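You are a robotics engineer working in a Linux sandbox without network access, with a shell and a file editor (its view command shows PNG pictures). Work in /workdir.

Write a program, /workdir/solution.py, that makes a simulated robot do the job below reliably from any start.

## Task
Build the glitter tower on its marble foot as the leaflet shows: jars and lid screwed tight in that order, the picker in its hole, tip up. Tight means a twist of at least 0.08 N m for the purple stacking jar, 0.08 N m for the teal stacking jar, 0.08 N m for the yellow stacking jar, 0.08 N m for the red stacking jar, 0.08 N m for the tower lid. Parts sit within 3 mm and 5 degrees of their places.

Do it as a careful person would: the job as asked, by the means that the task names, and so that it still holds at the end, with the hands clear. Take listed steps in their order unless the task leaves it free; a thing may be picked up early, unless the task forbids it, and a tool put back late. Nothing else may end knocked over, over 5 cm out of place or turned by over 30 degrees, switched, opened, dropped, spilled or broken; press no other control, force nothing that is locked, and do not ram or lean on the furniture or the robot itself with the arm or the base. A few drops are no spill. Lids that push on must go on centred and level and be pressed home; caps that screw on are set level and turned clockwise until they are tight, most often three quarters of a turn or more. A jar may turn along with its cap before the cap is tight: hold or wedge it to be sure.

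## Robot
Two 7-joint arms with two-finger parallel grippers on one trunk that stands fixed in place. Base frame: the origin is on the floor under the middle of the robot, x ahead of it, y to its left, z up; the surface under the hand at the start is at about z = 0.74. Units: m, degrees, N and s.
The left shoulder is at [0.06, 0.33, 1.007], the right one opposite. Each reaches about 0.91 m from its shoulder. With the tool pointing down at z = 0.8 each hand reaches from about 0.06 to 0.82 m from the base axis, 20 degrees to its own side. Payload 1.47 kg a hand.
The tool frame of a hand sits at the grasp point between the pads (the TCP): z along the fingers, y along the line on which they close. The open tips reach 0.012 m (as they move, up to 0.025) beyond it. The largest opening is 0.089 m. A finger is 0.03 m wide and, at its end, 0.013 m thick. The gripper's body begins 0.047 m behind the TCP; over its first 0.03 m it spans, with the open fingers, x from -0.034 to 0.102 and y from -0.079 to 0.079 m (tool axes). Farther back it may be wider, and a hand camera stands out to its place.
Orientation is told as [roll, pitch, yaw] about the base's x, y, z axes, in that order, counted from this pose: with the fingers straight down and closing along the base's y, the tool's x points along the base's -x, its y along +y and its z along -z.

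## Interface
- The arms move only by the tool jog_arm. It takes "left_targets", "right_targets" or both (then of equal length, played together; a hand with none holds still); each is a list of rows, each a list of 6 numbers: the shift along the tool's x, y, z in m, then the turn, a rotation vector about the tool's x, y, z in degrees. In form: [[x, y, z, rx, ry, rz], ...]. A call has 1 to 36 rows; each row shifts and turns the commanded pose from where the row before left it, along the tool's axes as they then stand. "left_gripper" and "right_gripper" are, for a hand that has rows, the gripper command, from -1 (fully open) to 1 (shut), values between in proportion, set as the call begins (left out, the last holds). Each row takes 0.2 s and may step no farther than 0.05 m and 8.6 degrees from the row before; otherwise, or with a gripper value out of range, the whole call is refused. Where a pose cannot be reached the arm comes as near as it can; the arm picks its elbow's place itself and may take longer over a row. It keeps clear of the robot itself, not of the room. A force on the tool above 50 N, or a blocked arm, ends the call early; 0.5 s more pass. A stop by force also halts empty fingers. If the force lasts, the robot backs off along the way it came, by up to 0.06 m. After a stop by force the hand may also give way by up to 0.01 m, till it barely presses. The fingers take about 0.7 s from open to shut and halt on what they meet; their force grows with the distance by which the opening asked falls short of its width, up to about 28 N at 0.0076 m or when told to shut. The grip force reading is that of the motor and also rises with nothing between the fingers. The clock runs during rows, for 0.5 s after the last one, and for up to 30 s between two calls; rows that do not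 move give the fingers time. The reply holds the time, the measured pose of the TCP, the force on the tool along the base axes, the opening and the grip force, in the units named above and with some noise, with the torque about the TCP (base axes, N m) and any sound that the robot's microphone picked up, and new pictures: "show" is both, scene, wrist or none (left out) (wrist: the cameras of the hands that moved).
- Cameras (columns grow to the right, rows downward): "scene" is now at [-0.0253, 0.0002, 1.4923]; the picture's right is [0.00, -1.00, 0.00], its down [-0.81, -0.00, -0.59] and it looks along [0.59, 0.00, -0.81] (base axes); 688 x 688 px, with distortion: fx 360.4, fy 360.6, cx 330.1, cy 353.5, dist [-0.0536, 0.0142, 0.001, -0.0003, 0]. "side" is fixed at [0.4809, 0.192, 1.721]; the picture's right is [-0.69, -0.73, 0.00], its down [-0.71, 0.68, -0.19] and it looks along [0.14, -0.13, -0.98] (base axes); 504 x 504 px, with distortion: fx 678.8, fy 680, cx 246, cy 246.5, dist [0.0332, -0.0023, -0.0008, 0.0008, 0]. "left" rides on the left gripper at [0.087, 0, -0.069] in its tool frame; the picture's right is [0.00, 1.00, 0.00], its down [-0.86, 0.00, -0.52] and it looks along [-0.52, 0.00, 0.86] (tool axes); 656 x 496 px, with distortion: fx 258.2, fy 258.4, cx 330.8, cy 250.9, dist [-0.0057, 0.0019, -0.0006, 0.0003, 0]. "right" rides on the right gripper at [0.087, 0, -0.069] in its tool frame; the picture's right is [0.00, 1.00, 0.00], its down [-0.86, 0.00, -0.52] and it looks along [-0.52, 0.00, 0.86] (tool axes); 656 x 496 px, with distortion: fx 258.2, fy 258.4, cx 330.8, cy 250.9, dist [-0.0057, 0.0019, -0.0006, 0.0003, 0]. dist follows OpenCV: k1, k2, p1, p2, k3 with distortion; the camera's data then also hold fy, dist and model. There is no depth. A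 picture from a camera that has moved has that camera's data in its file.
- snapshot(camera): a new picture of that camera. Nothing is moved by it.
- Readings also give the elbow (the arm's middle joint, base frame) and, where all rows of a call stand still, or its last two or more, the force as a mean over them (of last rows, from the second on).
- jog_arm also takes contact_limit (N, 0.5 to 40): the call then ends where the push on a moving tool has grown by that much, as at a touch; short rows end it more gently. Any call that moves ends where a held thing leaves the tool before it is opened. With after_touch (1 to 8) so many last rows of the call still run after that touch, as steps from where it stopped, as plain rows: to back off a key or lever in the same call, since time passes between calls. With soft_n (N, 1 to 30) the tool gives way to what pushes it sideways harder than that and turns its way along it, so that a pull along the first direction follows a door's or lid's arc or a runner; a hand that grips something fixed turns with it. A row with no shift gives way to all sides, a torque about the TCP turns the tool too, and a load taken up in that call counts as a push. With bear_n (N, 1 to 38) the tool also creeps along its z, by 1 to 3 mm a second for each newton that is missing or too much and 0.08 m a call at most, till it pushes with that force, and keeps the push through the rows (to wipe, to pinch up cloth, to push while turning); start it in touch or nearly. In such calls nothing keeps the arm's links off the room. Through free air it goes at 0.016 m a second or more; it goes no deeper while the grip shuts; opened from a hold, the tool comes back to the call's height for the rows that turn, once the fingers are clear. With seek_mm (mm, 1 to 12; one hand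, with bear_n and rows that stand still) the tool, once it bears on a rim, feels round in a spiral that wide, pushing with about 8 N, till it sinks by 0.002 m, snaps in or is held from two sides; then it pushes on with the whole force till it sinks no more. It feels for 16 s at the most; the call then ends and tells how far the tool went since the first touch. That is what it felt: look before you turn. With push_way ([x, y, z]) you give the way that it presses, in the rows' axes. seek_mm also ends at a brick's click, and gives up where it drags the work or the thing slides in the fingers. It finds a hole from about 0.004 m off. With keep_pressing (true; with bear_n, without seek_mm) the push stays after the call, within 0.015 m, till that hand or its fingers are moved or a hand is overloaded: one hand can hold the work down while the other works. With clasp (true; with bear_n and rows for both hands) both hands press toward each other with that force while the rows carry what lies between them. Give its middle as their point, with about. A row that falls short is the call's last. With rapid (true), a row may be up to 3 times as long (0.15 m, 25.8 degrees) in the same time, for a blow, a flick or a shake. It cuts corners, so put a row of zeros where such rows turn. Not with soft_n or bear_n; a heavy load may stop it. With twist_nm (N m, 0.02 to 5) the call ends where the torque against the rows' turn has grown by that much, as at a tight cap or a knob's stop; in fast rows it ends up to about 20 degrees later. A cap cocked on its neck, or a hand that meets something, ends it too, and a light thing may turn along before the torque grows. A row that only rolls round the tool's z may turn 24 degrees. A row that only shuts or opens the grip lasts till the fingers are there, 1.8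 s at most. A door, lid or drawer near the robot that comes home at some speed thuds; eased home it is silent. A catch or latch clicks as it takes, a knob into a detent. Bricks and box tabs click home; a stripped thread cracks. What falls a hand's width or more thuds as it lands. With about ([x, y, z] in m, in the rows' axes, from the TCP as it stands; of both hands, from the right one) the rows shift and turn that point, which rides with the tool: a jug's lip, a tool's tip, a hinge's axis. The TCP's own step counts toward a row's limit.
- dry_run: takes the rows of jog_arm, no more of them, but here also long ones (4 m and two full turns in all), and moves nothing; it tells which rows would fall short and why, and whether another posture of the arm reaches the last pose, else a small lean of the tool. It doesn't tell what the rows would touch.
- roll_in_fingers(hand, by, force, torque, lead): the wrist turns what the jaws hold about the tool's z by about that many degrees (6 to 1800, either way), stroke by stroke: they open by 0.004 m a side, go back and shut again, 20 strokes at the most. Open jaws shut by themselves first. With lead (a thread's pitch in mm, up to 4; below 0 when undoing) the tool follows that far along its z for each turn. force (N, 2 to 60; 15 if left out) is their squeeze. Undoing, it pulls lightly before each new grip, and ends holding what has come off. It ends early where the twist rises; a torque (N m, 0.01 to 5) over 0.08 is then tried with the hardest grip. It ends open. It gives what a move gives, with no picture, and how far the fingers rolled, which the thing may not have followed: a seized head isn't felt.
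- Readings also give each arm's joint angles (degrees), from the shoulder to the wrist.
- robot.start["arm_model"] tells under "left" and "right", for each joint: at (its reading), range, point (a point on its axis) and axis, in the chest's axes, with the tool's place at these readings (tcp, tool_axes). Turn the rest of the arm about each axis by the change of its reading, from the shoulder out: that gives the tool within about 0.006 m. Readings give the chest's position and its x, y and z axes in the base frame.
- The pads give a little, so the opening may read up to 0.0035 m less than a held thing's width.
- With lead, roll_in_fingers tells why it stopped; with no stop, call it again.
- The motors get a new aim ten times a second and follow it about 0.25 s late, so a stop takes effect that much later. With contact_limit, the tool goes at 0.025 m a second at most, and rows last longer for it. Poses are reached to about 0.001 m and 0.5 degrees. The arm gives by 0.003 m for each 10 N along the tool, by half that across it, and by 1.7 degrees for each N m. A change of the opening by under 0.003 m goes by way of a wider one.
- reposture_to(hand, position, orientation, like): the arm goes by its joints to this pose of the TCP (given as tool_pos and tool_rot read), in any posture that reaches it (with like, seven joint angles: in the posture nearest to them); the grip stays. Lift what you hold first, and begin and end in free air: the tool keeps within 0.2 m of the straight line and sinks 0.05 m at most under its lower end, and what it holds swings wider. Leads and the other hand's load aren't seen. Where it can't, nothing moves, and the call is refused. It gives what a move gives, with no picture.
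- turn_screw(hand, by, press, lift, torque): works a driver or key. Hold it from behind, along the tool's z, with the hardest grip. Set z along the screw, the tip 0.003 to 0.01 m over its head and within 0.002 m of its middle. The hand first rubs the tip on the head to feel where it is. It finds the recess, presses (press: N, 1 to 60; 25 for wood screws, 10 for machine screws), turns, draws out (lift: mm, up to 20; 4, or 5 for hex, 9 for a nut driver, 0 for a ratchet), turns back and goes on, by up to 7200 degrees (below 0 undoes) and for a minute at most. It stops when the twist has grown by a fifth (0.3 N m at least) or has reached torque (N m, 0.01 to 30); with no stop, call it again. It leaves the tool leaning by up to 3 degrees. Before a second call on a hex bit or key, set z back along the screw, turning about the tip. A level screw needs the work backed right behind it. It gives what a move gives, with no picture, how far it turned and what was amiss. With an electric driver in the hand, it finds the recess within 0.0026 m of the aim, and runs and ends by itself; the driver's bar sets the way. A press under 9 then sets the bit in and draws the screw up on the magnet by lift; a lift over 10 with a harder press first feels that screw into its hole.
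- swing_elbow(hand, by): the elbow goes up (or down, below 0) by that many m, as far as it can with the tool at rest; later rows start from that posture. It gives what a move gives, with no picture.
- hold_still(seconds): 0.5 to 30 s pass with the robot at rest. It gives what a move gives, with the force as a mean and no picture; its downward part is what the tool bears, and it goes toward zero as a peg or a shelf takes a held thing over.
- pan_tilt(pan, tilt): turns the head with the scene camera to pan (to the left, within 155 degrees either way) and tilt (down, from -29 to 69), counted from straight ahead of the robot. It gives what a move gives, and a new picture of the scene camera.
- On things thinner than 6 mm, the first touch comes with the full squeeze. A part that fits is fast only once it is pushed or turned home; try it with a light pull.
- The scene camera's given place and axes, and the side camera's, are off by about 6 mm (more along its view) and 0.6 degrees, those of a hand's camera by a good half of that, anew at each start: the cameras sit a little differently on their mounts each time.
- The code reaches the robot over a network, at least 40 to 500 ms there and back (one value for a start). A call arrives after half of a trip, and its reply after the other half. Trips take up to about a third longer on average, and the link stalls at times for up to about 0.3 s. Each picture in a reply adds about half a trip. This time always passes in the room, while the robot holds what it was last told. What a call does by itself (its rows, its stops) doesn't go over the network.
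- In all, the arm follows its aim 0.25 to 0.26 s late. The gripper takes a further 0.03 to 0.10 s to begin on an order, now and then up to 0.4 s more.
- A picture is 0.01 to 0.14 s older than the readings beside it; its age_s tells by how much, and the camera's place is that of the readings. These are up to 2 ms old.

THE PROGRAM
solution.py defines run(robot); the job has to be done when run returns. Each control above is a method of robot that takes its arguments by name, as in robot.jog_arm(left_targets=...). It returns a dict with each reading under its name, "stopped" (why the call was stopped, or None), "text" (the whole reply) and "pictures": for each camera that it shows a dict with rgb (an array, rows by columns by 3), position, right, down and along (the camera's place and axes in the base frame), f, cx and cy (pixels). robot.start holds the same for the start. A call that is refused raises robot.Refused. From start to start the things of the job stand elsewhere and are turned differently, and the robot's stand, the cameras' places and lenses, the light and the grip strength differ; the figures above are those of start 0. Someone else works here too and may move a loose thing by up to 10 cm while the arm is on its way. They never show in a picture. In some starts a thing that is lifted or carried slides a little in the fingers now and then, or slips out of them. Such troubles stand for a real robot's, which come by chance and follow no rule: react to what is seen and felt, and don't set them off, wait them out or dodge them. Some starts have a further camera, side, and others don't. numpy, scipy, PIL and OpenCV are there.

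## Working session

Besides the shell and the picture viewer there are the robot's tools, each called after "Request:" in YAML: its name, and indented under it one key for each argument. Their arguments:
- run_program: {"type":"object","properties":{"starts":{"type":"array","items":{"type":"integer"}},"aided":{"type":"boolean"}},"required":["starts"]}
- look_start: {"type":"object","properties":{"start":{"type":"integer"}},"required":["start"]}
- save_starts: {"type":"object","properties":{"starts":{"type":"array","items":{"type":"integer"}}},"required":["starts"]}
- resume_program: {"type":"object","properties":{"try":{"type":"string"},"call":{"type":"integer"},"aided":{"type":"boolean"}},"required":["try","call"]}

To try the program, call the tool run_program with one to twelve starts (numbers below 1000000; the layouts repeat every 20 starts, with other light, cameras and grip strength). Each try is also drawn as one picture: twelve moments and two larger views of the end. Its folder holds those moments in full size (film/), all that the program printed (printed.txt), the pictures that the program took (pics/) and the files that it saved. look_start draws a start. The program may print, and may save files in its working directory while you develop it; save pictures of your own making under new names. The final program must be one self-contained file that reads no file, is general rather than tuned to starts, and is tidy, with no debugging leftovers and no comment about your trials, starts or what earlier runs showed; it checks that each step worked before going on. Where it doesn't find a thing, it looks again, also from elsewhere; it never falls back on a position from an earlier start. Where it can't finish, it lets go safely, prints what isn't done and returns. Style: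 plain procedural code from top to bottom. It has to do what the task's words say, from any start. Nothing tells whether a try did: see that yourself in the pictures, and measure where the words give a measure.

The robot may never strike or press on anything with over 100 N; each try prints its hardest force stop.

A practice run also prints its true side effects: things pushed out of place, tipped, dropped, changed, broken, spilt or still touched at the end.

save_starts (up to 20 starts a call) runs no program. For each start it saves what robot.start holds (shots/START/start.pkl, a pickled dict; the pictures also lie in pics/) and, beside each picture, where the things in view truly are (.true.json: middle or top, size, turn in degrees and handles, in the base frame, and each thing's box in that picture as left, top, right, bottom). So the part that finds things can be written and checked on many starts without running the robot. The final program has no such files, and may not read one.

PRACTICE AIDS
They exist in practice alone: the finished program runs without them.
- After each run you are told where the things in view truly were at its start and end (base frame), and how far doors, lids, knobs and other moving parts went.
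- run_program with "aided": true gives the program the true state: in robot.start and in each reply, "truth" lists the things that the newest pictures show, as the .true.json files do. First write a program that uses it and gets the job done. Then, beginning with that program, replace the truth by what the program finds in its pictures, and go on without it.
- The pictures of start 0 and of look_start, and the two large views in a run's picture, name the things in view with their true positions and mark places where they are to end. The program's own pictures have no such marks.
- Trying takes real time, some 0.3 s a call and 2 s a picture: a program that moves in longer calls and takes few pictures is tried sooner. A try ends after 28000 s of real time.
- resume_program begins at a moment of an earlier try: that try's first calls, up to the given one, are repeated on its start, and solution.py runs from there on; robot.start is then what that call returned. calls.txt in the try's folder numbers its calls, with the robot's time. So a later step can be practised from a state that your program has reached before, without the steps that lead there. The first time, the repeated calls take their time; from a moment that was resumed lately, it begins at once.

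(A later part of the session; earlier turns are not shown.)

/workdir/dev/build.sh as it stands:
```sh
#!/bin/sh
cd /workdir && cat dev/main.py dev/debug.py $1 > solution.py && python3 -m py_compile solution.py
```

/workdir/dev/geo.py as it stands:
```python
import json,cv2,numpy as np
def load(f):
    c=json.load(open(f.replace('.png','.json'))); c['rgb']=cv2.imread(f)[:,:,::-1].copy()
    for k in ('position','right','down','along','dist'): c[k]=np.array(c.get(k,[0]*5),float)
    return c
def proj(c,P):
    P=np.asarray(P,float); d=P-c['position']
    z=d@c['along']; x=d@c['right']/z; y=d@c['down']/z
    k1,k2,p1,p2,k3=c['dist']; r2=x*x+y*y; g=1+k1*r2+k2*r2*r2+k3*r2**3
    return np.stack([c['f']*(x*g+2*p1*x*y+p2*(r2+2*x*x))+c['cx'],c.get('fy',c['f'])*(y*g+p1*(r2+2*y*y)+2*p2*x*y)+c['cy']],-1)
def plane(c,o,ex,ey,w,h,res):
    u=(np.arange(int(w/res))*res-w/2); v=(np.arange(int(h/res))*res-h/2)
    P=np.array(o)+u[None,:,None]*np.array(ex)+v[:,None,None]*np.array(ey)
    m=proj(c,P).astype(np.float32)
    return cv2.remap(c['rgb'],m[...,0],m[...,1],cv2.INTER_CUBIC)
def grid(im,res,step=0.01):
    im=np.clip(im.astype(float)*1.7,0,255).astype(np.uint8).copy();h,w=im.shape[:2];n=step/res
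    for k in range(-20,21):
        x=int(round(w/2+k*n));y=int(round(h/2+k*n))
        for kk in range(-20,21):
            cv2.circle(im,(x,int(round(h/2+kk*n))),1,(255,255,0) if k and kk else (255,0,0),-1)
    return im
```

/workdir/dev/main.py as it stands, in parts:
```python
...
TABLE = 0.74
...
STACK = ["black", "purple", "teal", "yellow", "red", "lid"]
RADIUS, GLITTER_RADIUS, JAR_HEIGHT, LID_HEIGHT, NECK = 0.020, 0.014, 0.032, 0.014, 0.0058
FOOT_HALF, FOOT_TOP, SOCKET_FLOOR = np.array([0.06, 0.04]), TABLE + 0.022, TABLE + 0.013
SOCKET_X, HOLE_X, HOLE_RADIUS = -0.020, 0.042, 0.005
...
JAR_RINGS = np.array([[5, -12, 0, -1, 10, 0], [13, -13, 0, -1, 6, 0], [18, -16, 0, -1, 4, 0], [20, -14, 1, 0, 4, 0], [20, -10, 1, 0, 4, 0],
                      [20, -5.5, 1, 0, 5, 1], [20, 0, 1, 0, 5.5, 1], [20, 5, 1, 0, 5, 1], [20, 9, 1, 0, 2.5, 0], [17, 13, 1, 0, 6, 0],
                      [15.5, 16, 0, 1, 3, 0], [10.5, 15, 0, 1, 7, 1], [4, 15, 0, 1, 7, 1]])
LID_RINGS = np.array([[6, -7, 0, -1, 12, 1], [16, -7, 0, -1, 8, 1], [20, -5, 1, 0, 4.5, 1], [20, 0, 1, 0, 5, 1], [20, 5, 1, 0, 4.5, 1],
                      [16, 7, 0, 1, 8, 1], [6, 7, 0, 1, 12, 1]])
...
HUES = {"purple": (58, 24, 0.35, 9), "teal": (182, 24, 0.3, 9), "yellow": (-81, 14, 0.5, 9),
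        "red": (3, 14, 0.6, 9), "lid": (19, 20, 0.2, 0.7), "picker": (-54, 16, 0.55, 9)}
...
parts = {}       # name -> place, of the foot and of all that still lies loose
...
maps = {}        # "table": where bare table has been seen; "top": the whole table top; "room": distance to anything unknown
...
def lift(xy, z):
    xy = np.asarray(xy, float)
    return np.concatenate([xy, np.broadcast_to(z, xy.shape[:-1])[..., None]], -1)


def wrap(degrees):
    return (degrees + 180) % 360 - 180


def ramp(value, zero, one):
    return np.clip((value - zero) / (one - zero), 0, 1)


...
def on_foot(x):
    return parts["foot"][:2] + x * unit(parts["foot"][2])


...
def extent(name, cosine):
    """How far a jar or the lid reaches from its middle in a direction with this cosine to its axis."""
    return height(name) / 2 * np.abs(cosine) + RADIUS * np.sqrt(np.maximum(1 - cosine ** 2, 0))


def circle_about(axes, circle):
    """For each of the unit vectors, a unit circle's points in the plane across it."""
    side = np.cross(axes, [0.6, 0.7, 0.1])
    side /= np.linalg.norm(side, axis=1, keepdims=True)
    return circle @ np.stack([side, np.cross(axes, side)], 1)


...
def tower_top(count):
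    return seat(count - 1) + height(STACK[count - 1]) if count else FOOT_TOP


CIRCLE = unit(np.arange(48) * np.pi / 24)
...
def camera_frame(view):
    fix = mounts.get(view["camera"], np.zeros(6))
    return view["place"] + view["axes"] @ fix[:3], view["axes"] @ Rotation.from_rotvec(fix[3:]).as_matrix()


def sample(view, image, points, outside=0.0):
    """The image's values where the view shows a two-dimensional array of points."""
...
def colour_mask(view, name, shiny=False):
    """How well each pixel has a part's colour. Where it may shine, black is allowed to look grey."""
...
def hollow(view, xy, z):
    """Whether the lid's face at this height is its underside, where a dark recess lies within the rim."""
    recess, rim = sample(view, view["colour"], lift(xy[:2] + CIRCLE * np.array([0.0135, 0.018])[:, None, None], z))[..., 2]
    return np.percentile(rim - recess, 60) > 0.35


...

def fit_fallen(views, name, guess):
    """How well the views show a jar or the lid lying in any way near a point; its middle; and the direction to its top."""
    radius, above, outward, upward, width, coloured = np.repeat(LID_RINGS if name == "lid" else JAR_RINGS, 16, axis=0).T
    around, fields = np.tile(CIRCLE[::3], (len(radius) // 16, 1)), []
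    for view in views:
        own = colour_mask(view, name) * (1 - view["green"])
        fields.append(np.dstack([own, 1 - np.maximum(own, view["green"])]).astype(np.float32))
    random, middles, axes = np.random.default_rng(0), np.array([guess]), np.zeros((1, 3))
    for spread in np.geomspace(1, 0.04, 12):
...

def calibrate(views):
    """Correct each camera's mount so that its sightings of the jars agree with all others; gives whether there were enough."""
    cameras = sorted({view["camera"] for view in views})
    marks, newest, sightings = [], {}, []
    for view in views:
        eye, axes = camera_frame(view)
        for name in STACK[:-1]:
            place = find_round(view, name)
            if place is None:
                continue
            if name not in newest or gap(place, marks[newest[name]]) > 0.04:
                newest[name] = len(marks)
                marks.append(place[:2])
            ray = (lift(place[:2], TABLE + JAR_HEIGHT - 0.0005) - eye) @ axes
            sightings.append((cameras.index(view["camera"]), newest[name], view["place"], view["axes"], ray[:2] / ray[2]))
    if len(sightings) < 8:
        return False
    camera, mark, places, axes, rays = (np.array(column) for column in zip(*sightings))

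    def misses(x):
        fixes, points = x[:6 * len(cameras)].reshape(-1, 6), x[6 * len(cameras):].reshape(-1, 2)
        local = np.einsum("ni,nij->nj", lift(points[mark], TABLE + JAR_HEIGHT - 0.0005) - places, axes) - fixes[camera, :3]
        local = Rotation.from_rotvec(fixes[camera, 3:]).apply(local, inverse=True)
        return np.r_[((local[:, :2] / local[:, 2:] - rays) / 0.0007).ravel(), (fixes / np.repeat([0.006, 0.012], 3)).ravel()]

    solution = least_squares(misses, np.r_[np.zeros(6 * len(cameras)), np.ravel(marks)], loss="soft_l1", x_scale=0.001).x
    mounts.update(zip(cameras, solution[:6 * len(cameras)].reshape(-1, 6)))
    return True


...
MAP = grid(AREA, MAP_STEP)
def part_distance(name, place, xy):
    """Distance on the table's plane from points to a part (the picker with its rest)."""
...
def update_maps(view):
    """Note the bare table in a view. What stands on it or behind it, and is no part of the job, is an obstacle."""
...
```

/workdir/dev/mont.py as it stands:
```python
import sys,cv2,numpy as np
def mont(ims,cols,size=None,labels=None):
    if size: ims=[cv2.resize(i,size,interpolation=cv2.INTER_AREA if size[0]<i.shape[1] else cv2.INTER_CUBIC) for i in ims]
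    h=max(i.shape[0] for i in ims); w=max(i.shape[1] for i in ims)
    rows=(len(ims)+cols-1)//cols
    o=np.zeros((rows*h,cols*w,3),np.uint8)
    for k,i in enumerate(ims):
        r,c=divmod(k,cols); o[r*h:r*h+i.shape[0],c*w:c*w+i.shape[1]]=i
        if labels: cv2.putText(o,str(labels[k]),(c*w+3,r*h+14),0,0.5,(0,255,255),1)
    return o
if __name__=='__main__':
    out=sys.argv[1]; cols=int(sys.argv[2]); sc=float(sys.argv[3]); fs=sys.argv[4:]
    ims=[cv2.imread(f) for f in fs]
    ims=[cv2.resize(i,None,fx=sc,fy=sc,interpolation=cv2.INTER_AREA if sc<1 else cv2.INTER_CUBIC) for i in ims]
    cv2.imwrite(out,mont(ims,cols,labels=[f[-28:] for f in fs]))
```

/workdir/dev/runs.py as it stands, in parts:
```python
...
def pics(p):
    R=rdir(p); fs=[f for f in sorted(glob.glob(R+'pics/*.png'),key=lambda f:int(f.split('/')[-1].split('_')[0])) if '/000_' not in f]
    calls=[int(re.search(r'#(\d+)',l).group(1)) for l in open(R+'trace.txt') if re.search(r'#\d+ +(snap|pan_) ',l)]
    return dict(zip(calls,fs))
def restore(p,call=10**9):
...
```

```bash
cd /workdir; python3 - <<'E'
s=open('dev/main.py').read()
def rep(a,b):
    global s
    assert s.count(a)==1,(s.count(a),a)
    s=s.replace(a,b)
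def between(a,b,new):
    global s
    i=s.index(a); j=s.index(b,i) if b else len(s); s=s[:i]+new+s[j:]
between('def fit_fallen(','def calibrate','''def band_mask(view, name):
    """Where a view shows small patches of a part's colour, also as pale as it looks at a grazing angle."""
    mask = colour_mask(view, name)
    if name not in ("black", "lid"):
        hue, tolerance, low, _ = HUES[name]
        mask = ramp(np.abs(wrap(view["hue"] - hue)), 1.7 * tolerance, 1.2 * tolerance) * ramp(view["saturation"], 0.17, 0.5 * low + 0.05)
    mask = mask * (1 - view["green"])
    _, labels, stats, _ = cv2.connectedComponentsWithStats((mask > 0.3).astype(np.uint8))
    return mask * (stats[labels, cv2.CC_STAT_AREA] < 4000)


def fit_fallen(views, masks, name, guess):
    """How well the views show a jar or the lid lying in any way near a point; its middle; and the direction to its top."""
    radius, above, outward, upward, width, coloured = np.repeat(LID_RINGS if name == "lid" else JAR_RINGS, 16, axis=0).T
    around = np.tile(CIRCLE[::3], (len(radius) // 16, 1))
    fields = [np.dstack([mask, 1 - np.maximum(mask, view["green"])]).astype(np.float32) for view, mask in zip(views, masks)]
    random, middles, axes = np.random.default_rng(0), np.array([guess]), np.zeros((1, 3))
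    for spread in np.geomspace(1, 0.04, 12):
        parents = random.integers(len(middles), size=600)
        middles, axes = middles[parents] + random.normal(0, 0.012 * spread, (600, 3)), axes[parents] + random.normal(0, 0.8 * spread, (600, 3))
        axes *= random.choice([-1, 1], (600, 1)) / np.linalg.norm(axes, axis=1, keepdims=True)
        over_foot = part_distance("foot", parts["foot"], middles[:, :2]) < 0.01
        middles[:, 2] = np.maximum(middles[:, 2] * over_foot, TABLE - 0.0005 + extent(name, axes[:, 2]))
        radial = circle_about(axes, around)
        points = middles[:, None] + 0.001 * (radius[:, None] * radial + above[:, None] * axes[:, None])
        normals = outward[:, None] * radial + upward[:, None] * axes[:, None]
        scores = []
        for view, field in zip(views, fields):
            rays = camera_frame(view)[0] - middles
            rays /= np.linalg.norm(rays, axis=1, keepdims=True)
            weights = np.maximum(np.einsum("nkj,nj->nk", normals, rays), 0) ** 2 * radius * width
            seen = sample(view, field, points)
            colour = (weights * seen[..., 0]) @ coloured / (weights @ coloured + 60)
            white = ((weights * seen[..., 1]) @ (1 - coloured) + 1) / (weights @ (1 - coloured) + 1)
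            beside = circle_about(rays, CIRCLE[::3])
            halo = middles[:, None] + beside * (0.002 + extent(name, np.einsum("nkj,nj->nk", beside, axes)))[..., None]
            scores.append((colour + 0.1) * white * (1 - sample(view, field, halo)[..., 0].mean(1)) ** 2)
        buried = ((part_distance("foot", parts["foot"], points[..., :2]) < -0.002) & (points[..., 2] < FOOT_TOP - 0.002)
                  & (np.linalg.norm(points[..., :2] - on_foot(SOCKET_X), axis=-1) > RADIUS + 0.003))
        score = np.sort(scores, axis=0).T @ [0.2, 0.5, 0.3] / (1 + 15 * buried.mean(1))  # it may be hidden in one view
        best = np.argsort(-score)[:25]
        middles, axes = middles[best], axes[best]
    return score[best[0]], middles[0], axes[0]


def find_fallen(views, name):
    """The middle of a jar or the lid that lies in any way on the table, foot or tower, and the direction to its top; or None."""
    cells, masks = lift(MAP, TABLE + RADIUS), [band_mask(view, name) for view in views]
    solid = np.min([sample(view, 1 - view["green"], cells, 1.0) for view in views], axis=0) * cv2.erode(maps["top"], np.ones((5, 5)))
    for other in set(parts) & set(STACK):
        solid *= part_distance(other, parts[other], MAP) > 0.01
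    seen = np.median([cv2.GaussianBlur(sample(view, mask, cells), (0, 0), 3) for view, mask in zip(views, masks)], axis=0)
    seen *= cv2.GaussianBlur(solid, (0, 0), 2)
    peaks = np.argwhere((seen == cv2.dilate(seen, np.ones((9, 9)))) & (seen > 0.002))
    guesses = [cells[peak] for peak in sorted(map(tuple, peaks), key=lambda peak: -seen[peak])[:5]]
    guesses += [lift(on_foot(SOCKET_X), tower_top(len(built)) + 0.01)] if built else []
    score, middle, axis = max((fit_fallen(views, masks, name, guess) for guess in guesses), key=lambda fit: fit[0], default=(0, None, None))
    if score < 0.45:
        return None
    if name == "lid" and abs(axis[2]) > 0.85:
        middle[2] += LID_HEIGHT / 2 - extent(name, axis[2])
        upside_down = sum(hollow(view, middle, middle[2] + LID_HEIGHT / 2) for view in views) >= 2
        axis = np.array([0, 0, -1.0 if upside_down else 1.0])
    return middle, axis


''')
open('dev/main.py','w').write(s)
E
grep "find_fallen\|TRUE teal\|TRUE purple\|FLIP" runs/025_start9/trace.txt | cut -c1-130 | sed 's/({..},{..},{..})//' | head -24
cd dev; cat > t18.py <<'E'
from runs import *
from multiprocessing import Pool
def snaps(p,c): 
    k=sorted(x for x in pics(p) if x<=c); return k[-3:]
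def one(a):
    p,name,call,note=a; cv2.setNumThreads(1)
    restore(p,call); V=[view(p,c) for c in snaps(p,call)]; m.update_maps(V[0]); m.parts.pop(name,None)
    _f=m.fit_fallen; log=[]
    def f(*a): r=_f(*a); log.append(round(float(r[0]),2)); return r
    m.fit_fallen=f; r=m.find_fallen(V,name); m.fit_fallen=_f
    return ' '.join(map(str,(p[1:3]+p[9:],name,call,log,r and r[0].round(3),r and 'tilt %.0f az %.0f'%(np.degrees(np.arccos(r[1][2])),np.degrees(np.arctan2(r[1][1],r[1][0]))),'|',note)))
C=[('020_start1','yellow',155,'180'),('020_start3','purple',150,'132'),('020_start3','teal',150,'up'),('024_start8','black',53,'90/143'),('024_start8','black',82,'far'),('024_start9','teal',68,'180'),('024_start10','red',82,'90/173'),('024_start12','black',101,'socket'),
('025_start8','black',53,'90/156'),('025_start8','black',61,'90/156'),('025_start8','black',70,'90/156'),('025_start8','black',80,'far'),('025_start10','red',132,'90/167'),('025_start10','red',152,'180'),('025_start10','red',169,'180'),('025_start10','lid',59,'180'),('025_start10','lid',81,'edge'),('025_start15','red',266,'none'),('025_start15','red',275,'none'),('025_start15','red',295,'none')]
if __name__=='__main__':
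    print(*Pool(8).map(one,C),sep='\n')
E
nproc; python3 t18.py
```

```text
  15.2 #7      TRUE purple stacking jar [0.411, 0.009, 0.756] 0 176.0
  15.2 #7      TRUE teal stacking jar [0.664, 0.165, 0.756] 0 -61.0
  62.0 #34 FLIP teal 2
  90.1 #46    TRUE teal stacking jar [0.67, 0.241, 0.756] 180 -138.0
  99.5 #53 = find_fallen  teal -> ([0.6695 0.2407 0.7557],[-0.0107 -0.0054 -0.9999])
  99.5 #53 FLIPPED teal 2
 108.8 #61   = find_fallen  teal -> ([0.6690 0.2406 0.7557],[0.0018 0.0103 -0.9999])
 149.4 #76      TRUE teal stacking jar [0.679, 0.248, 0.76] 90 78.0
 157.0 #82   = find_fallen  teal -> ([0.6791 0.2469 0.7603],[0.9624 -0.2661 0.0549])
 188.8 #96      TRUE teal stacking jar [0.694, 0.248, 0.756] 0 127.0
 205.3 #106 FLIP purple 1
 231.0 #117 FLIPPED purple 1
 237.8 #120      TRUE purple stacking jar [0.444, 0.084, 0.756] 180 -71.0
 250.1 #127   = find_fallen  purple -> None
 264.1 #135   = find_fallen  purple -> ([0.4438 0.0834 0.7573],[-0.0862 -0.0339 -0.9957])
 277.2 #143   = find_fallen  purple -> None
 291.6 #151   = find_fallen  purple -> None
 307.6 #160   = find_fallen  purple -> ([0.4432 0.0840 0.7563],[-0.0236 0.0325 -0.9992])
 325.4 #170   = find_fallen  purple -> None
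 340.0 #178   = find_fallen  purple -> ([0.4436 0.0836 0.7571],[-0.0821 0.0119 -0.9966])
 355.5 #186   = find_fallen  purple -> ([0.4444 0.0833 0.7557],[-0.0104 -0.0054 -0.9999])
 403.0 #202      TRUE purple stacking jar [0.462, 0.065, 0.76] 91 -126.0
 410.6 #208   = find_fallen  purple -> ([0.4627 0.0653 0.7597],[0.7881 -0.6154 -0.0133])
 449.9 #223      TRUE purple stacking jar [0.459, 0.074, 0.756] 0 178.0
2
201 yellow 155 [0.83, 0.29, 0.24, 0.15, 0.17] [0.725 0.22  0.756] tilt 178 az -121 | 180
203 purple 150 [0.44, 0.88, 0.33, 0.32, 0.25, 0.1] [0.577 0.105 0.765] tilt 124 az -136 | 132
203 teal 150 [0.28, 0.28, 0.15, 0.1] None None | up
248 black 53 [0.75, 0.25, 0.44, 0.4, 0.43] [0.585 0.216 0.76 ] tilt 90 az 142 | 90/143
248 black 82 [0.33, 0.2] None None | far
249 teal 68 [0.39, 0.57, 0.23] [0.67  0.249 0.756] tilt 179 az -169 | 180
2410 red 82 [0.94, 0.13, 0.13] [0.719 0.285 0.76 ] tilt 91 az 171 | 90/173
2412 black 101 [0.23, 0.9, 0.26, 0.23] [0.678 0.262 0.769] tilt 2 az 13 | socket
258 black 53 [0.3, 0.48, 0.62, 0.35, 0.23] [0.587 0.221 0.76 ] tilt 90 az 156 | 90/156
258 black 61 [0.61, 0.44, 0.25, 0.13] [0.589 0.223 0.76 ] tilt 91 az -22 | 90/156
258 black 70 [0.3, 0.47, 0.63, 0.33, 0.23] [0.588 0.221 0.76 ] tilt 91 az 156 | 90/156
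258 black 80 [0.29, 0.68, 0.27, 0.04, 0.18] [0.588 0.221 0.76 ] tilt 90 az 158 | far
2510 red 132 [0.94, 0.21] [0.716 0.261 0.76 ] tilt 91 az 168 | 90/167
2510 red 152 [0.5, 0.21, 0.14] [0.715 0.287 0.756] tilt 180 az -104 | 180
2510 red 169 [0.51, 0.22, 0.14] [0.714 0.288 0.756] tilt 178 az 122 | 180
2510 lid 59 [1.05] [0.534 0.233 0.746] tilt 180 az 0 | 180
2510 lid 81 [0.99] [0.559 0.221 0.76 ] tilt 91 az 143 | edge
2515 red 266 [0.34, 0.1] None None | none
2515 red 275 [0.18, 0.1] None None | none
2515 red 295 [0.08] None None | none
```

```bash
cd /workdir; wc -l dev/main.py; sed -n 1,420p dev/main.py
```

```text
1276 dev/main.py
"""Build the glitter tower: black jar into the foot's socket, four jars and the lid screwed on, picker tip up in its hole.

Poses are [x, y, z, roll, pitch, yaw] in the base frame (m, degrees). A part's place is [x, y, angle in radians].
"""
from itertools import combinations, product

import cv2
import numpy as np
from scipy.optimize import least_squares
from scipy.spatial.transform import Rotation

# ---------------------------------------------------------------- the things of the job
TABLE = 0.74
AREA = (0.2, 1.1, -0.5, 0.6)
SEARCH_SPOTS = [(0.55, 0.08), (0.68, 0.28), (0.5, -0.12), (0.68, 0.05), (0.45, 0.3)]
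STACK = ["black", "purple", "teal", "yellow", "red", "lid"]
RADIUS, GLITTER_RADIUS, JAR_HEIGHT, LID_HEIGHT, NECK = 0.020, 0.014, 0.032, 0.014, 0.0058
FOOT_HALF, FOOT_TOP, SOCKET_FLOOR = np.array([0.06, 0.04]), TABLE + 0.022, TABLE + 0.013
SOCKET_X, HOLE_X, HOLE_RADIUS = -0.020, 0.042, 0.005
SHAFT, PICKER_RADIUS, REST_HEIGHT = 0.088, 0.0045, 0.014
THREAD_TURN, THREAD_DEPTH = 530, 0.0046
TIGHT = 0.11  # N m, with a margin over the 0.08 that is asked
# rings of the surface: radius, height above the middle, normal (outward, upward), width, 1 where it has the part's colour
JAR_RINGS = np.array([[5, -12, 0, -1, 10, 0], [13, -13, 0, -1, 6, 0], [18, -16, 0, -1, 4, 0], [20, -14, 1, 0, 4, 0], [20, -10, 1, 0, 4, 0],
                      [20, -5.5, 1, 0, 5, 1], [20, 0, 1, 0, 5.5, 1], [20, 5, 1, 0, 5, 1], [20, 9, 1, 0, 2.5, 0], [17, 13, 1, 0, 6, 0],
                      [15.5, 16, 0, 1, 3, 0], [10.5, 15, 0, 1, 7, 1], [4, 15, 0, 1, 7, 1]])
LID_RINGS = np.array([[6, -7, 0, -1, 12, 1], [16, -7, 0, -1, 8, 1], [20, -5, 1, 0, 4.5, 1], [20, 0, 1, 0, 5, 1], [20, 5, 1, 0, 4.5, 1],
                      [16, 7, 0, 1, 8, 1], [6, 7, 0, 1, 12, 1]])
# hue and its tolerance (degrees), least and greatest saturation
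HUES = {"purple": (58, 24, 0.35, 9), "teal": (182, 24, 0.3, 9), "yellow": (-81, 14, 0.5, 9),
        "red": (3, 14, 0.6, 9), "lid": (19, 20, 0.2, 0.7), "picker": (-54, 16, 0.55, 9)}

# ---------------------------------------------------------------- the robot
SHOULDER = {"left": np.array([0.06, 0.33, 1.007]), "right": np.array([0.06, -0.33, 1.007])}
SIDE = {"left": 1, "right": -1}
FULL_OPENING, JAR_OPENING, PICKER_OPENING = 0.089, 0.058, 0.03
PITCH_RANGE = (-30, 60)  # beyond it the hand's camera or the wrist would touch the table
PARK = {"left": [0.25, 0.45, 1.08, 0, 0, 200], "right": [0.22, -0.45, 1.08, 0, 0, -200]}
STILL = [[0.0] * 6]
PROBES = np.array([[0, 0], [1, 0], [-1, 0], [0, 1], [0, -1], [2, 0], [-2, 0]])

robot = None
state = {}       # the newest readings
parts = {}       # name -> place, of the foot and of all that still lies loose
built = []       # what stands on the foot, from the bottom up
aims = {}        # hand -> its commanded pose, and how unsure that is
mounts = {}      # camera -> correction of its given place and axes
table_rgb = {}   # camera -> the table's colour as that camera shows it
maps = {}        # "table": where bare table has been seen; "top": the whole table top; "room": distance to anything unknown


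class Stuck(Exception):
    """A step failed in every way that was tried."""


# ---------------------------------------------------------------- small geometry
def unit(angle):
    return np.stack([np.cos(angle), np.sin(angle)], -1)


def lift(xy, z):
    xy = np.asarray(xy, float)
    return np.concatenate([xy, np.broadcast_to(z, xy.shape[:-1])[..., None]], -1)


def wrap(degrees):
    return (degrees + 180) % 360 - 180


def ramp(value, zero, one):
    return np.clip((value - zero) / (one - zero), 0, 1)


def gap(a, b):
    return float(np.hypot(a[0] - b[0], a[1] - b[1]))


def grid(area, step):
    return np.stack(np.meshgrid(np.arange(area[0], area[1], step), np.arange(area[2], area[3], step), indexing="ij"), -1)


def turned(points, angle):
    return points @ np.array([[np.cos(angle), np.sin(angle)], [-np.sin(angle), np.cos(angle)]])


def box_distance(points, half):
    beyond = np.abs(points) - half
    return np.linalg.norm(np.maximum(beyond, 0), axis=-1) + np.minimum(beyond.max(-1), 0)


def on_foot(x):
    return parts["foot"][:2] + x * unit(parts["foot"][2])


def seat(level):
    return SOCKET_FLOOR + level * (JAR_HEIGHT - NECK)


def height(name):
    return LID_HEIGHT if name == "lid" else JAR_HEIGHT


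def extent(name, cosine):
    """How far a jar or the lid reaches from its middle in a direction with this cosine to its axis."""
    return height(name) / 2 * np.abs(cosine) + RADIUS * np.sqrt(np.maximum(1 - cosine ** 2, 0))


def circle_about(axes, circle):
    """For each of the unit vectors, a unit circle's points in the plane across it."""
    side = np.cross(axes, [0.6, 0.7, 0.1])
    side /= np.linalg.norm(side, axis=1, keepdims=True)
    return circle @ np.stack([side, np.cross(axes, side)], 1)


def face_radius(name):
    return RADIUS - 0.001 if name == "lid" else GLITTER_RADIUS


def tower_top(count):
    return seat(count - 1) + height(STACK[count - 1]) if count else FOOT_TOP


CIRCLE = unit(np.arange(48) * np.pi / 24)


# ---------------------------------------------------------------- pictures
def camera_frame(view):
    fix = mounts.get(view["camera"], np.zeros(6))
    return view["place"] + view["axes"] @ fix[:3], view["axes"] @ Rotation.from_rotvec(fix[3:]).as_matrix()


def sample(view, image, points, outside=0.0):
    """The image's values where the view shows a two-dimensional array of points."""
    place, axes = camera_frame(view)
    local = (points - place) @ axes
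    depth = np.maximum(local[..., 2], 1e-3)
    x, y = local[..., 0] / depth, local[..., 1] / depth
    r2 = x * x + y * y
    k1, k2, p1, p2, k3 = view["dist"]
    gain = 1 + r2 * (k1 + r2 * (k2 + r2 * k3))
    u = view["f"] * (x * gain + 2 * p1 * x * y + p2 * (r2 + 2 * x * x)) + view["cx"] - 0.5
    v = view["fy"] * (y * gain + 2 * p2 * x * y + p1 * (r2 + 2 * y * y)) + view["cy"] - 0.5
    u, v = (np.where(r2 < 3, w, -9).astype(np.float32) for w in (u, v))
    return cv2.remap(image, u, v, cv2.INTER_LINEAR, borderValue=(outside,) * 3)


def make_view(camera, picture):
    """A picture with its camera data and its colours, counted from the table's green so that light and cast drop out."""
    rgb = np.asarray(picture["rgb"], np.float32)
    if camera != "scene":
        rgb = rgb[:int(0.85 * len(rgb))]  # the gripper's body fills the rest
    view = {"camera": camera, "place": np.array(picture["position"], float),
            "axes": np.array([picture["right"], picture["down"], picture["along"]], float).T,
            "f": picture["f"], "fy": picture.get("fy", picture["f"]), "cx": picture["cx"], "cy": picture["cy"],
            "dist": picture.get("dist", [0] * 5)}
    smooth = cv2.GaussianBlur(rgb, (0, 0), 0.8) + 4
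    if camera not in table_rgb:
        seen = sample(view, smooth, lift(grid((0.42, 0.75, -0.12, 0.25), 0.004), TABLE)).reshape(-1, 3)
        seen = seen[seen.min(1) > 30]
        tint = np.log(seen[:, [0, 2]] / seen[:, [1]])
        votes = cv2.GaussianBlur(np.histogram2d(*tint.T, 60, [[-0.6, 0.6]] * 2)[0], (0, 0), 1)
        peak = np.array(np.unravel_index(votes.argmax(), votes.shape)) * 0.02 - 0.59
        table_rgb[camera] = np.median(seen[np.linalg.norm(tint - peak, axis=1) < 0.06], axis=0)
    log = np.log(smooth / table_rgb[camera])
    red, blue, light = log[..., 0] - log[..., 1], log[..., 2] - log[..., 1], log.mean(2)
    view["colour"] = np.dstack([red, blue, light])
    view["hue"], view["saturation"] = np.degrees(np.arctan2(blue - 0.15, red - 0.12)), np.hypot(red - 0.12, blue - 0.15)
    view["green"] = ramp(red, 0.11, 0.05) * ramp(np.hypot(red, 0.6 * blue), 0.16, 0.10) * ramp(light, -1.2, -0.9)
    view["white"] = ((rgb + 4) / table_rgb[camera] * np.float32([0.887, 1, 0.861])).min(2)
    return view


def look(camera):
    state.update(robot.snapshot(camera=camera))
    return make_view(camera, state["pictures"][camera])


def colour_mask(view, name, shiny=False):
    """How well each pixel has a part's colour. Where it may shine, black is allowed to look grey."""
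    light, saturation = view["colour"][..., 2], view["saturation"]
    if name == "black":
        return ramp(saturation, 0.35, 0.2) * np.maximum(ramp(light, -0.45, -0.75), shiny * ramp(saturation, 0.16, 0.1))
    if name == "foot":
        return ramp(light, -1.0, -0.7) * ramp(saturation, 0.25, 0.15) * (1 - view["green"])
    hue, tolerance, low, high = HUES[name]
    return (ramp(np.abs(wrap(view["hue"] - hue)), 1.2 * tolerance, 0.8 * tolerance)
            * ramp(saturation, 0.8 * low, 1.2 * low) * ramp(saturation, 1.1 * high, 0.9 * high))


def unlike(view, points, weights):
    """How far each pixel's colour is from the colour at these points."""
    own = np.median(sample(view, view["colour"], points).reshape(-1, 3), axis=0)
    return np.tanh(np.linalg.norm((view["colour"] - own) * np.float32(weights), axis=2))


def fit_outline(view, field, points, normals, top, bottom, place, window):
    """Shift, turn and grow an upright prism's outline onto the edges where the field rises outward.

    Gives the place, the growth and the share of the outline that lies on an edge.
    """
    place, growth = np.array(place, float), 0.0
    eye = camera_frame(view)[0]
    pixel = np.linalg.norm(eye - lift(place[:2], top)) / view["f"]
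    for span in np.maximum([window, window / 2, 0, 0], 2.5 * pixel):
        arm, out = turned(points, place[2]), turned(normals, place[2])
        at = place[:2] + arm + growth * out
        z = np.where(((eye[:2] - at) * out).sum(1) > 0, bottom, top)
        steps = np.arange(-span - pixel, span + pixel, pixel / 4)
        profile = sample(view, field, lift(at[:, None] + steps[:, None] * out[:, None], z[:, None]), np.nan)
        slope = np.nan_to_num(cv2.Sobel(cv2.GaussianBlur(profile, (0, 1), 2.0), cv2.CV_32F, 1, 0, ksize=1))
        best = slope[:, 2:-2].argmax(1) + 2
        before, peak, after = (slope[np.arange(len(at)), best + k] for k in (-1, 0, 1))
        found = steps[best] + np.clip(0.5 * (before - after) / np.minimum(before - 2 * peak + after, -1e-9), -1, 1) * pixel / 4
        sharp = (peak > max(0.3 * np.percentile(peak, 70), 0.004)) & (best > 2) & (best < len(steps) - 3)
        design = np.column_stack([out, arm[:, 0] * out[:, 1] - arm[:, 1] * out[:, 0], np.ones(len(at))])
        change = np.zeros(4)
        for scale in np.geomspace(span, 0.5 * pixel, 6):
            weight = sharp / (1 + ((found - design @ change) / scale) ** 2) ** 2
            change = np.linalg.solve(design.T @ (design * weight[:, None]) + np.diag([1e-3, 1e-3, 1e-6, 1]),
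                                     design.T @ (weight * found) - [0, 0, 0, growth])
        place, growth = place + change[:3], growth + change[3]
    return place, growth, np.mean(sharp & (np.abs(found - design @ change) < max(0.7 * pixel, 0.0005)))


def hollow(view, xy, z):
    """Whether the lid's face at this height is its underside, where a dark recess lies within the rim."""
    recess, rim = sample(view, view["colour"], lift(xy[:2] + CIRCLE * np.array([0.0135, 0.018])[:, None, None], z))[..., 2]
    return np.percentile(rim - recess, 60) > 0.35


def fit_round(view, name, xy, base, share=0.7):
    """The place of an upright jar (by its glitter) or lid near xy, standing at this height, or None."""
    top, radius = base + height(name) - 0.0005, face_radius(name)
    face = CIRCLE * radius * np.array([0.3, 0.7])[:, None, None]
    if name == "lid":  # its top edge is rounded off, and its bottom edge blends into its shadow
        field, edges = unlike(view, lift(xy[:2] + face, top), (2.5, 2.5, 0)), (top - 0.0015, base - 0.001)
    else:
        field, edges = view["white"], (top, top)
    place, growth, good = fit_outline(view, field, CIRCLE * radius, CIRCLE, *edges, [*xy[:2], 0], 0.004)
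    coloured = sample(view, colour_mask(view, name, True), lift(place[:2] + face, top)).mean()
    fits = min(good, coloured) >= share and abs(growth) < 0.0016 and not (name == "lid" and hollow(view, place, top))
    return place if fits else None


def has_slid(before, after):
    """Whether the edges of a held part lie in other rows in a later picture of the hand's camera."""
    column, first, last = round(before["cx"]), round(before["cy"] + 0.07 * before["fy"]), round(before["cy"] + 0.44 * before["fy"])
    strips = (view["colour"][:, column - 17:column + 18].mean(1) * np.float32([3, 1.5, 0.7]) for view in (before, after))
    old, new = (np.sqrt(np.linalg.norm(np.gradient(strip, axis=0), axis=1)) for strip in strips)
    match = cv2.matchTemplate(new[first - 25:last + 25], old[first:last], cv2.TM_CCOEFF_NORMED)
    return abs(match.argmax() - 25) > 2


def band_kernel(distance, inner, outer):
    kernel = ((distance >= inner) & (distance <= outer)).astype(np.float32)
    return kernel / kernel.sum()


def find_round(view, name, base=TABLE, expected=None):
    """The place of an upright jar or lid that stands at this height, where it is expected or else anywhere; or None."""
    place = None if expected is None else fit_round(view, name, expected, base, 0.6)
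    if place is not None:
        return place
    cells = grid(AREA, 0.002)
    mask = sample(view, colour_mask(view, name), lift(cells, base + height(name)))
    distance = np.linalg.norm(grid((-0.026, 0.027) * 2, 0.002), axis=-1) - face_radius(name)
    score = cv2.filter2D(mask, -1, band_kernel(distance, -1, -0.002) - 0.8 * band_kernel(distance, 0.001, 0.004))
    peaks = np.argwhere((score == cv2.dilate(score, np.ones((9, 9)))) & (score > 0.4))
    for peak in sorted(map(tuple, peaks), key=lambda p: -score[p])[:5]:
        place = fit_round(view, name, cells[peak], base)
        # The leaflet's drawings have no table around them.
        if place is not None and (base > TABLE or sample(view, view["green"], lift(place[:2] + CIRCLE[None] * 0.03, TABLE)).mean() > 0.45):
            return place
    return None


def fit_foot(view, place, window=0.004):
    """The foot's place near a guess, from its outline against the table, or None."""
    along = np.linspace(-0.9, 0.9, 24)[:, None]
    sides = [(FOOT_HALF * (normal + along * normal[::-1]), np.tile(normal, (len(along), 1)))
             for normal in np.array([[1., 0], [-1, 0], [0, 1], [0, -1]])]
    points, normals = (np.vstack(each) for each in zip(*sides))
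    field = unlike(view, lift(place[:2] + turned(grid((0.008, 0.055, -0.034, 0.035), 0.004), place[2]), FOOT_TOP), (5, 1.5, 0))
    place, growth, good = fit_outline(view, field, points, normals, FOOT_TOP, TABLE, place, window)
    if good < 0.4 or abs(growth) > 0.003:
        return None
    # The sides that face the camera fade into their shadows; the others end sharply.
    far = ((turned(camera_frame(view)[0][:2] - place[:2], -place[2]) - points) * normals).sum(1) < -0.005
    return fit_outline(view, field, points[far], normals[far], FOOT_TOP, FOOT_TOP, place, 0.003)[0]


def find_foot(view):
    cells = grid(AREA, 0.004)
    marble, green = (sample(view, image, lift(cells, FOOT_TOP)) for image in (colour_mask(view, "foot"), view["green"]))
    guesses = []
    for angle in np.radians(np.arange(0, 180, 9)):
        distance = box_distance(turned(grid((-0.092, 0.093) * 2, 0.004), -angle), FOOT_HALF)
        score = cv2.filter2D(marble, -1, band_kernel(distance, -0.018, -0.002)) * cv2.filter2D(green, -1, band_kernel(distance, 0.002, 0.018))
        guesses.append((score.max(), *cells[np.unravel_index(score.argmax(), score.shape)], angle))
    score, *guess = max(guesses)
    place = fit_foot(view, np.array(guess), 0.009) if score > 0.25 else None
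    if place is None:
        return None
    agreement = np.cos(place[2] - parts["foot"][2]) if "foot" in parts else 0
    if abs(agreement) > 0.8:
        return place + [0, 0, np.pi * (agreement < 0)]
    # The dark hole tells the two ends apart; the socket's edge lies where it would be at the other end.
    darkness = []
    for end in (1, -1):
        rings = place[:2] + end * HOLE_X * unit(place[2]) + CIRCLE * np.array([0.002, 0.009])[:, None, None]
        hole, around = sample(view, view["colour"], lift(rings, FOOT_TOP))[..., 2]
        darkness.append(np.percentile(around, 25) - np.median(hole))
    return place + [0, 0, np.pi * np.argmax(darkness)] if max(darkness) > 0.25 and np.ptp(darkness) > 0.2 else None


def find_hole(view):
    """The small hole, which lies at a known distance from the tower's axis, or None."""
    axis, light = on_foot(SOCKET_X), np.ascontiguousarray(view["colour"][..., 2])
    guesses = axis + (HOLE_X - SOCKET_X) * unit(parts["foot"][2] + np.radians(np.arange(-60, 61, 1.5)))
    inside, around = (sample(view, light, lift(guesses[:, None] + radius * CIRCLE, FOOT_TOP)) for radius in (0.002, 0.009))
    darkness = np.percentile(around, 25, axis=1) - inside.mean(1)
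    place, growth, good = fit_outline(view, np.exp(light), HOLE_RADIUS * CIRCLE, CIRCLE, FOOT_TOP, FOOT_TOP, [*guesses[darkness.argmax()], 0], 0.003)
    fits = darkness.max() > 0.3 and good > 0.6 and abs(growth) < 0.0015 and abs(gap(place, axis) - (HOLE_X - SOCKET_X)) < 0.003
    return place[:2] if fits else None


def picker_at(view, z):
    """A picker that lies level at this height: its butt's place, the direction to its tip and its shaft's length; or None."""
    cells = grid(AREA, 0.001)
    _, labels, stats, _ = cv2.connectedComponentsWithStats((sample(view, colour_mask(view, "picker"), lift(cells, z)) > 0.5).astype(np.uint8))
    for label in np.flatnonzero((stats[:, cv2.CC_STAT_AREA] > 340) & (stats[:, cv2.CC_STAT_AREA] < 1350)):
        points = cells[labels == label]
        middle = points.mean(0)
        _, spread, (along, across) = np.linalg.svd(points - middle, full_matrices=False)
        reach = (points - middle) @ along
        length = np.ptp(reach) + 0.001
        if not (0.075 < length < 0.1 and spread[0] > 6 * spread[1]):
            continue
        middle = middle + along * (reach.max() + reach.min()) / 2
        ends = middle + np.outer([1, -1], length / 2 + np.linspace(0.005, 0.016, 8))[..., None] * along
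        beyond = sample(view, view["green"], lift(ends, z), np.nan).mean(1)
        beside = sample(view, view["green"], lift(middle + CIRCLE[None] * 0.05, z)).mean()
        if abs(beyond[0] - beyond[1]) > 0.35 and beside > 0.5:
            along = along * np.sign(beyond[1] - beyond[0])
            return np.array([*(middle - along * SHAFT / 2), np.arctan2(along[1], along[0]), z]), length
    return None


def find_picker(view):
    """The picker's place with its height, on its rest or on the table, whichever gives the shaft its true length; or None."""
    fits = [fit for fit in (picker_at(view, TABLE + PICKER_RADIUS + rest) for rest in (REST_HEIGHT, 0)) if fit]
    return min(fits, key=lambda fit: abs(fit[1] - SHAFT))[0] if fits else None


def find(view, name):
    """A part's place in a view, or None. A sighting far from where the part is known to be doesn't count."""
    if name in STACK:
        place = find_round(view, name, TABLE, parts.get(name))
    else:
        place = find_foot(view) if name == "foot" else find_picker(view)
    return None if place is None or name in parts and gap(place, parts[name]) > 0.14 else place


def band_mask(view, name):
    """Where a view shows small patches of a part's colour, also as pale as it looks at a grazing angle."""
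    mask = colour_mask(view, name)
    if name not in ("black", "lid"):
        hue, tolerance, low, _ = HUES[name]
        mask = ramp(np.abs(wrap(view["hue"] - hue)), 1.7 * tolerance, 1.2 * tolerance) * ramp(view["saturation"], 0.17, 0.5 * low + 0.05)
    mask = mask * (1 - view["green"])
    _, labels, stats, _ = cv2.connectedComponentsWithStats((mask > 0.3).astype(np.uint8))
    return mask * (stats[labels, cv2.CC_STAT_AREA] < 4000)


def fit_fallen(views, masks, name, guess):
    """How well the views show a jar or the lid lying in any way near a point; its middle; and the direction to its top."""
    radius, above, outward, upward, width, coloured = np.repeat(LID_RINGS if name == "lid" else JAR_RINGS, 16, axis=0).T
    around = np.tile(CIRCLE[::3], (len(radius) // 16, 1))
    fields = [np.dstack([mask, 1 - np.maximum(mask, view["green"])]).astype(np.float32) for view, mask in zip(views, masks)]
    random, middles, axes = np.random.default_rng(0), np.array([guess]), np.zeros((1, 3))
    for spread in np.geomspace(1, 0.04, 12):
        parents = random.integers(len(middles), size=600)
        middles, axes = middles[parents] + random.normal(0, 0.012 * spread, (600, 3)), axes[parents] + random.normal(0, 0.8 * spread, (600, 3))
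        axes *= random.choice([-1, 1], (600, 1)) / np.linalg.norm(axes, axis=1, keepdims=True)
        over_foot = part_distance("foot", parts["foot"], middles[:, :2]) < 0.01
        middles[:, 2] = np.maximum(middles[:, 2] * over_foot, TABLE - 0.0005 + extent(name, axes[:, 2]))
        radial = circle_about(axes, around)
        points = middles[:, None] + 0.001 * (radius[:, None] * radial + above[:, None] * axes[:, None])
        normals = outward[:, None] * radial + upward[:, None] * axes[:, None]
        scores = []
        for view, field in zip(views, fields):
            rays = camera_frame(view)[0] - middles
            rays /= np.linalg.norm(rays, axis=1, keepdims=True)
            weights = np.maximum(np.einsum("nkj,nj->nk", normals, rays), 0) ** 2 * radius * width
            seen = sample(view, field, points)
            colour = (weights * seen[..., 0]) @ coloured / (weights @ coloured + 60)
            white = ((weights * seen[..., 1]) @ (1 - coloured) + 1) / (weights @ (1 - coloured) + 1)
            beside = circle_about(rays, CIRCLE[::3])
            halo = middles[:, None] + beside * (0.002 + extent(name, np.einsum("nkj,nj->nk", beside, axes)))[..., None]
            scores.append((colour + 0.1) * white * (1 - sample(view, field, halo)[..., 0].mean(1)) ** 2)
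        buried = ((part_distance("foot", parts["foot"], points[..., :2]) < -0.002) & (points[..., 2] < FOOT_TOP - 0.002)
                  & (np.linalg.norm(points[..., :2] - on_foot(SOCKET_X), axis=-1) > RADIUS + 0.003))
        score = np.sort(scores, axis=0).T @ [0.2, 0.5, 0.3] / (1 + 15 * buried.mean(1))  # it may be hidden in one view
        best = np.argsort(-score)[:25]
        middles, axes = middles[best], axes[best]
    return score[best[0]], middles[0], axes[0]


def find_fallen(views, name):
    """The middle of a jar or the lid that lies in any way on the table, foot or tower, and the direction to its top; or None."""
    cells, masks = lift(MAP, TABLE + RADIUS), [band_mask(view, name) for view in views]
    solid = np.min([sample(view, 1 - view["green"], cells, 1.0) for view in views], axis=0) * cv2.erode(maps["top"], np.ones((5, 5)))
    for other in set(parts) & set(STACK):
        solid *= part_distance(other, parts[other], MAP) > 0.01
    seen = np.median([cv2.GaussianBlur(sample(view, mask, cells), (0, 0), 3) for view, mask in zip(views, masks)], axis=0)
    seen *= cv2.GaussianBlur(solid, (0, 0), 2)
    peaks = np.argwhere((seen == cv2.dilate(seen, np.ones((9, 9)))) & (seen > 0.002))
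    guesses = [cells[peak] for peak in sorted(map(tuple, peaks), key=lambda peak: -seen[peak])[:5]]
    guesses += [lift(on_foot(SOCKET_X), tower_top(len(built)) + 0.01)] if built else []
    score, middle, axis = max((fit_fallen(views, masks, name, guess) for guess in guesses), key=lambda fit: fit[0], default=(0, None, None))
```

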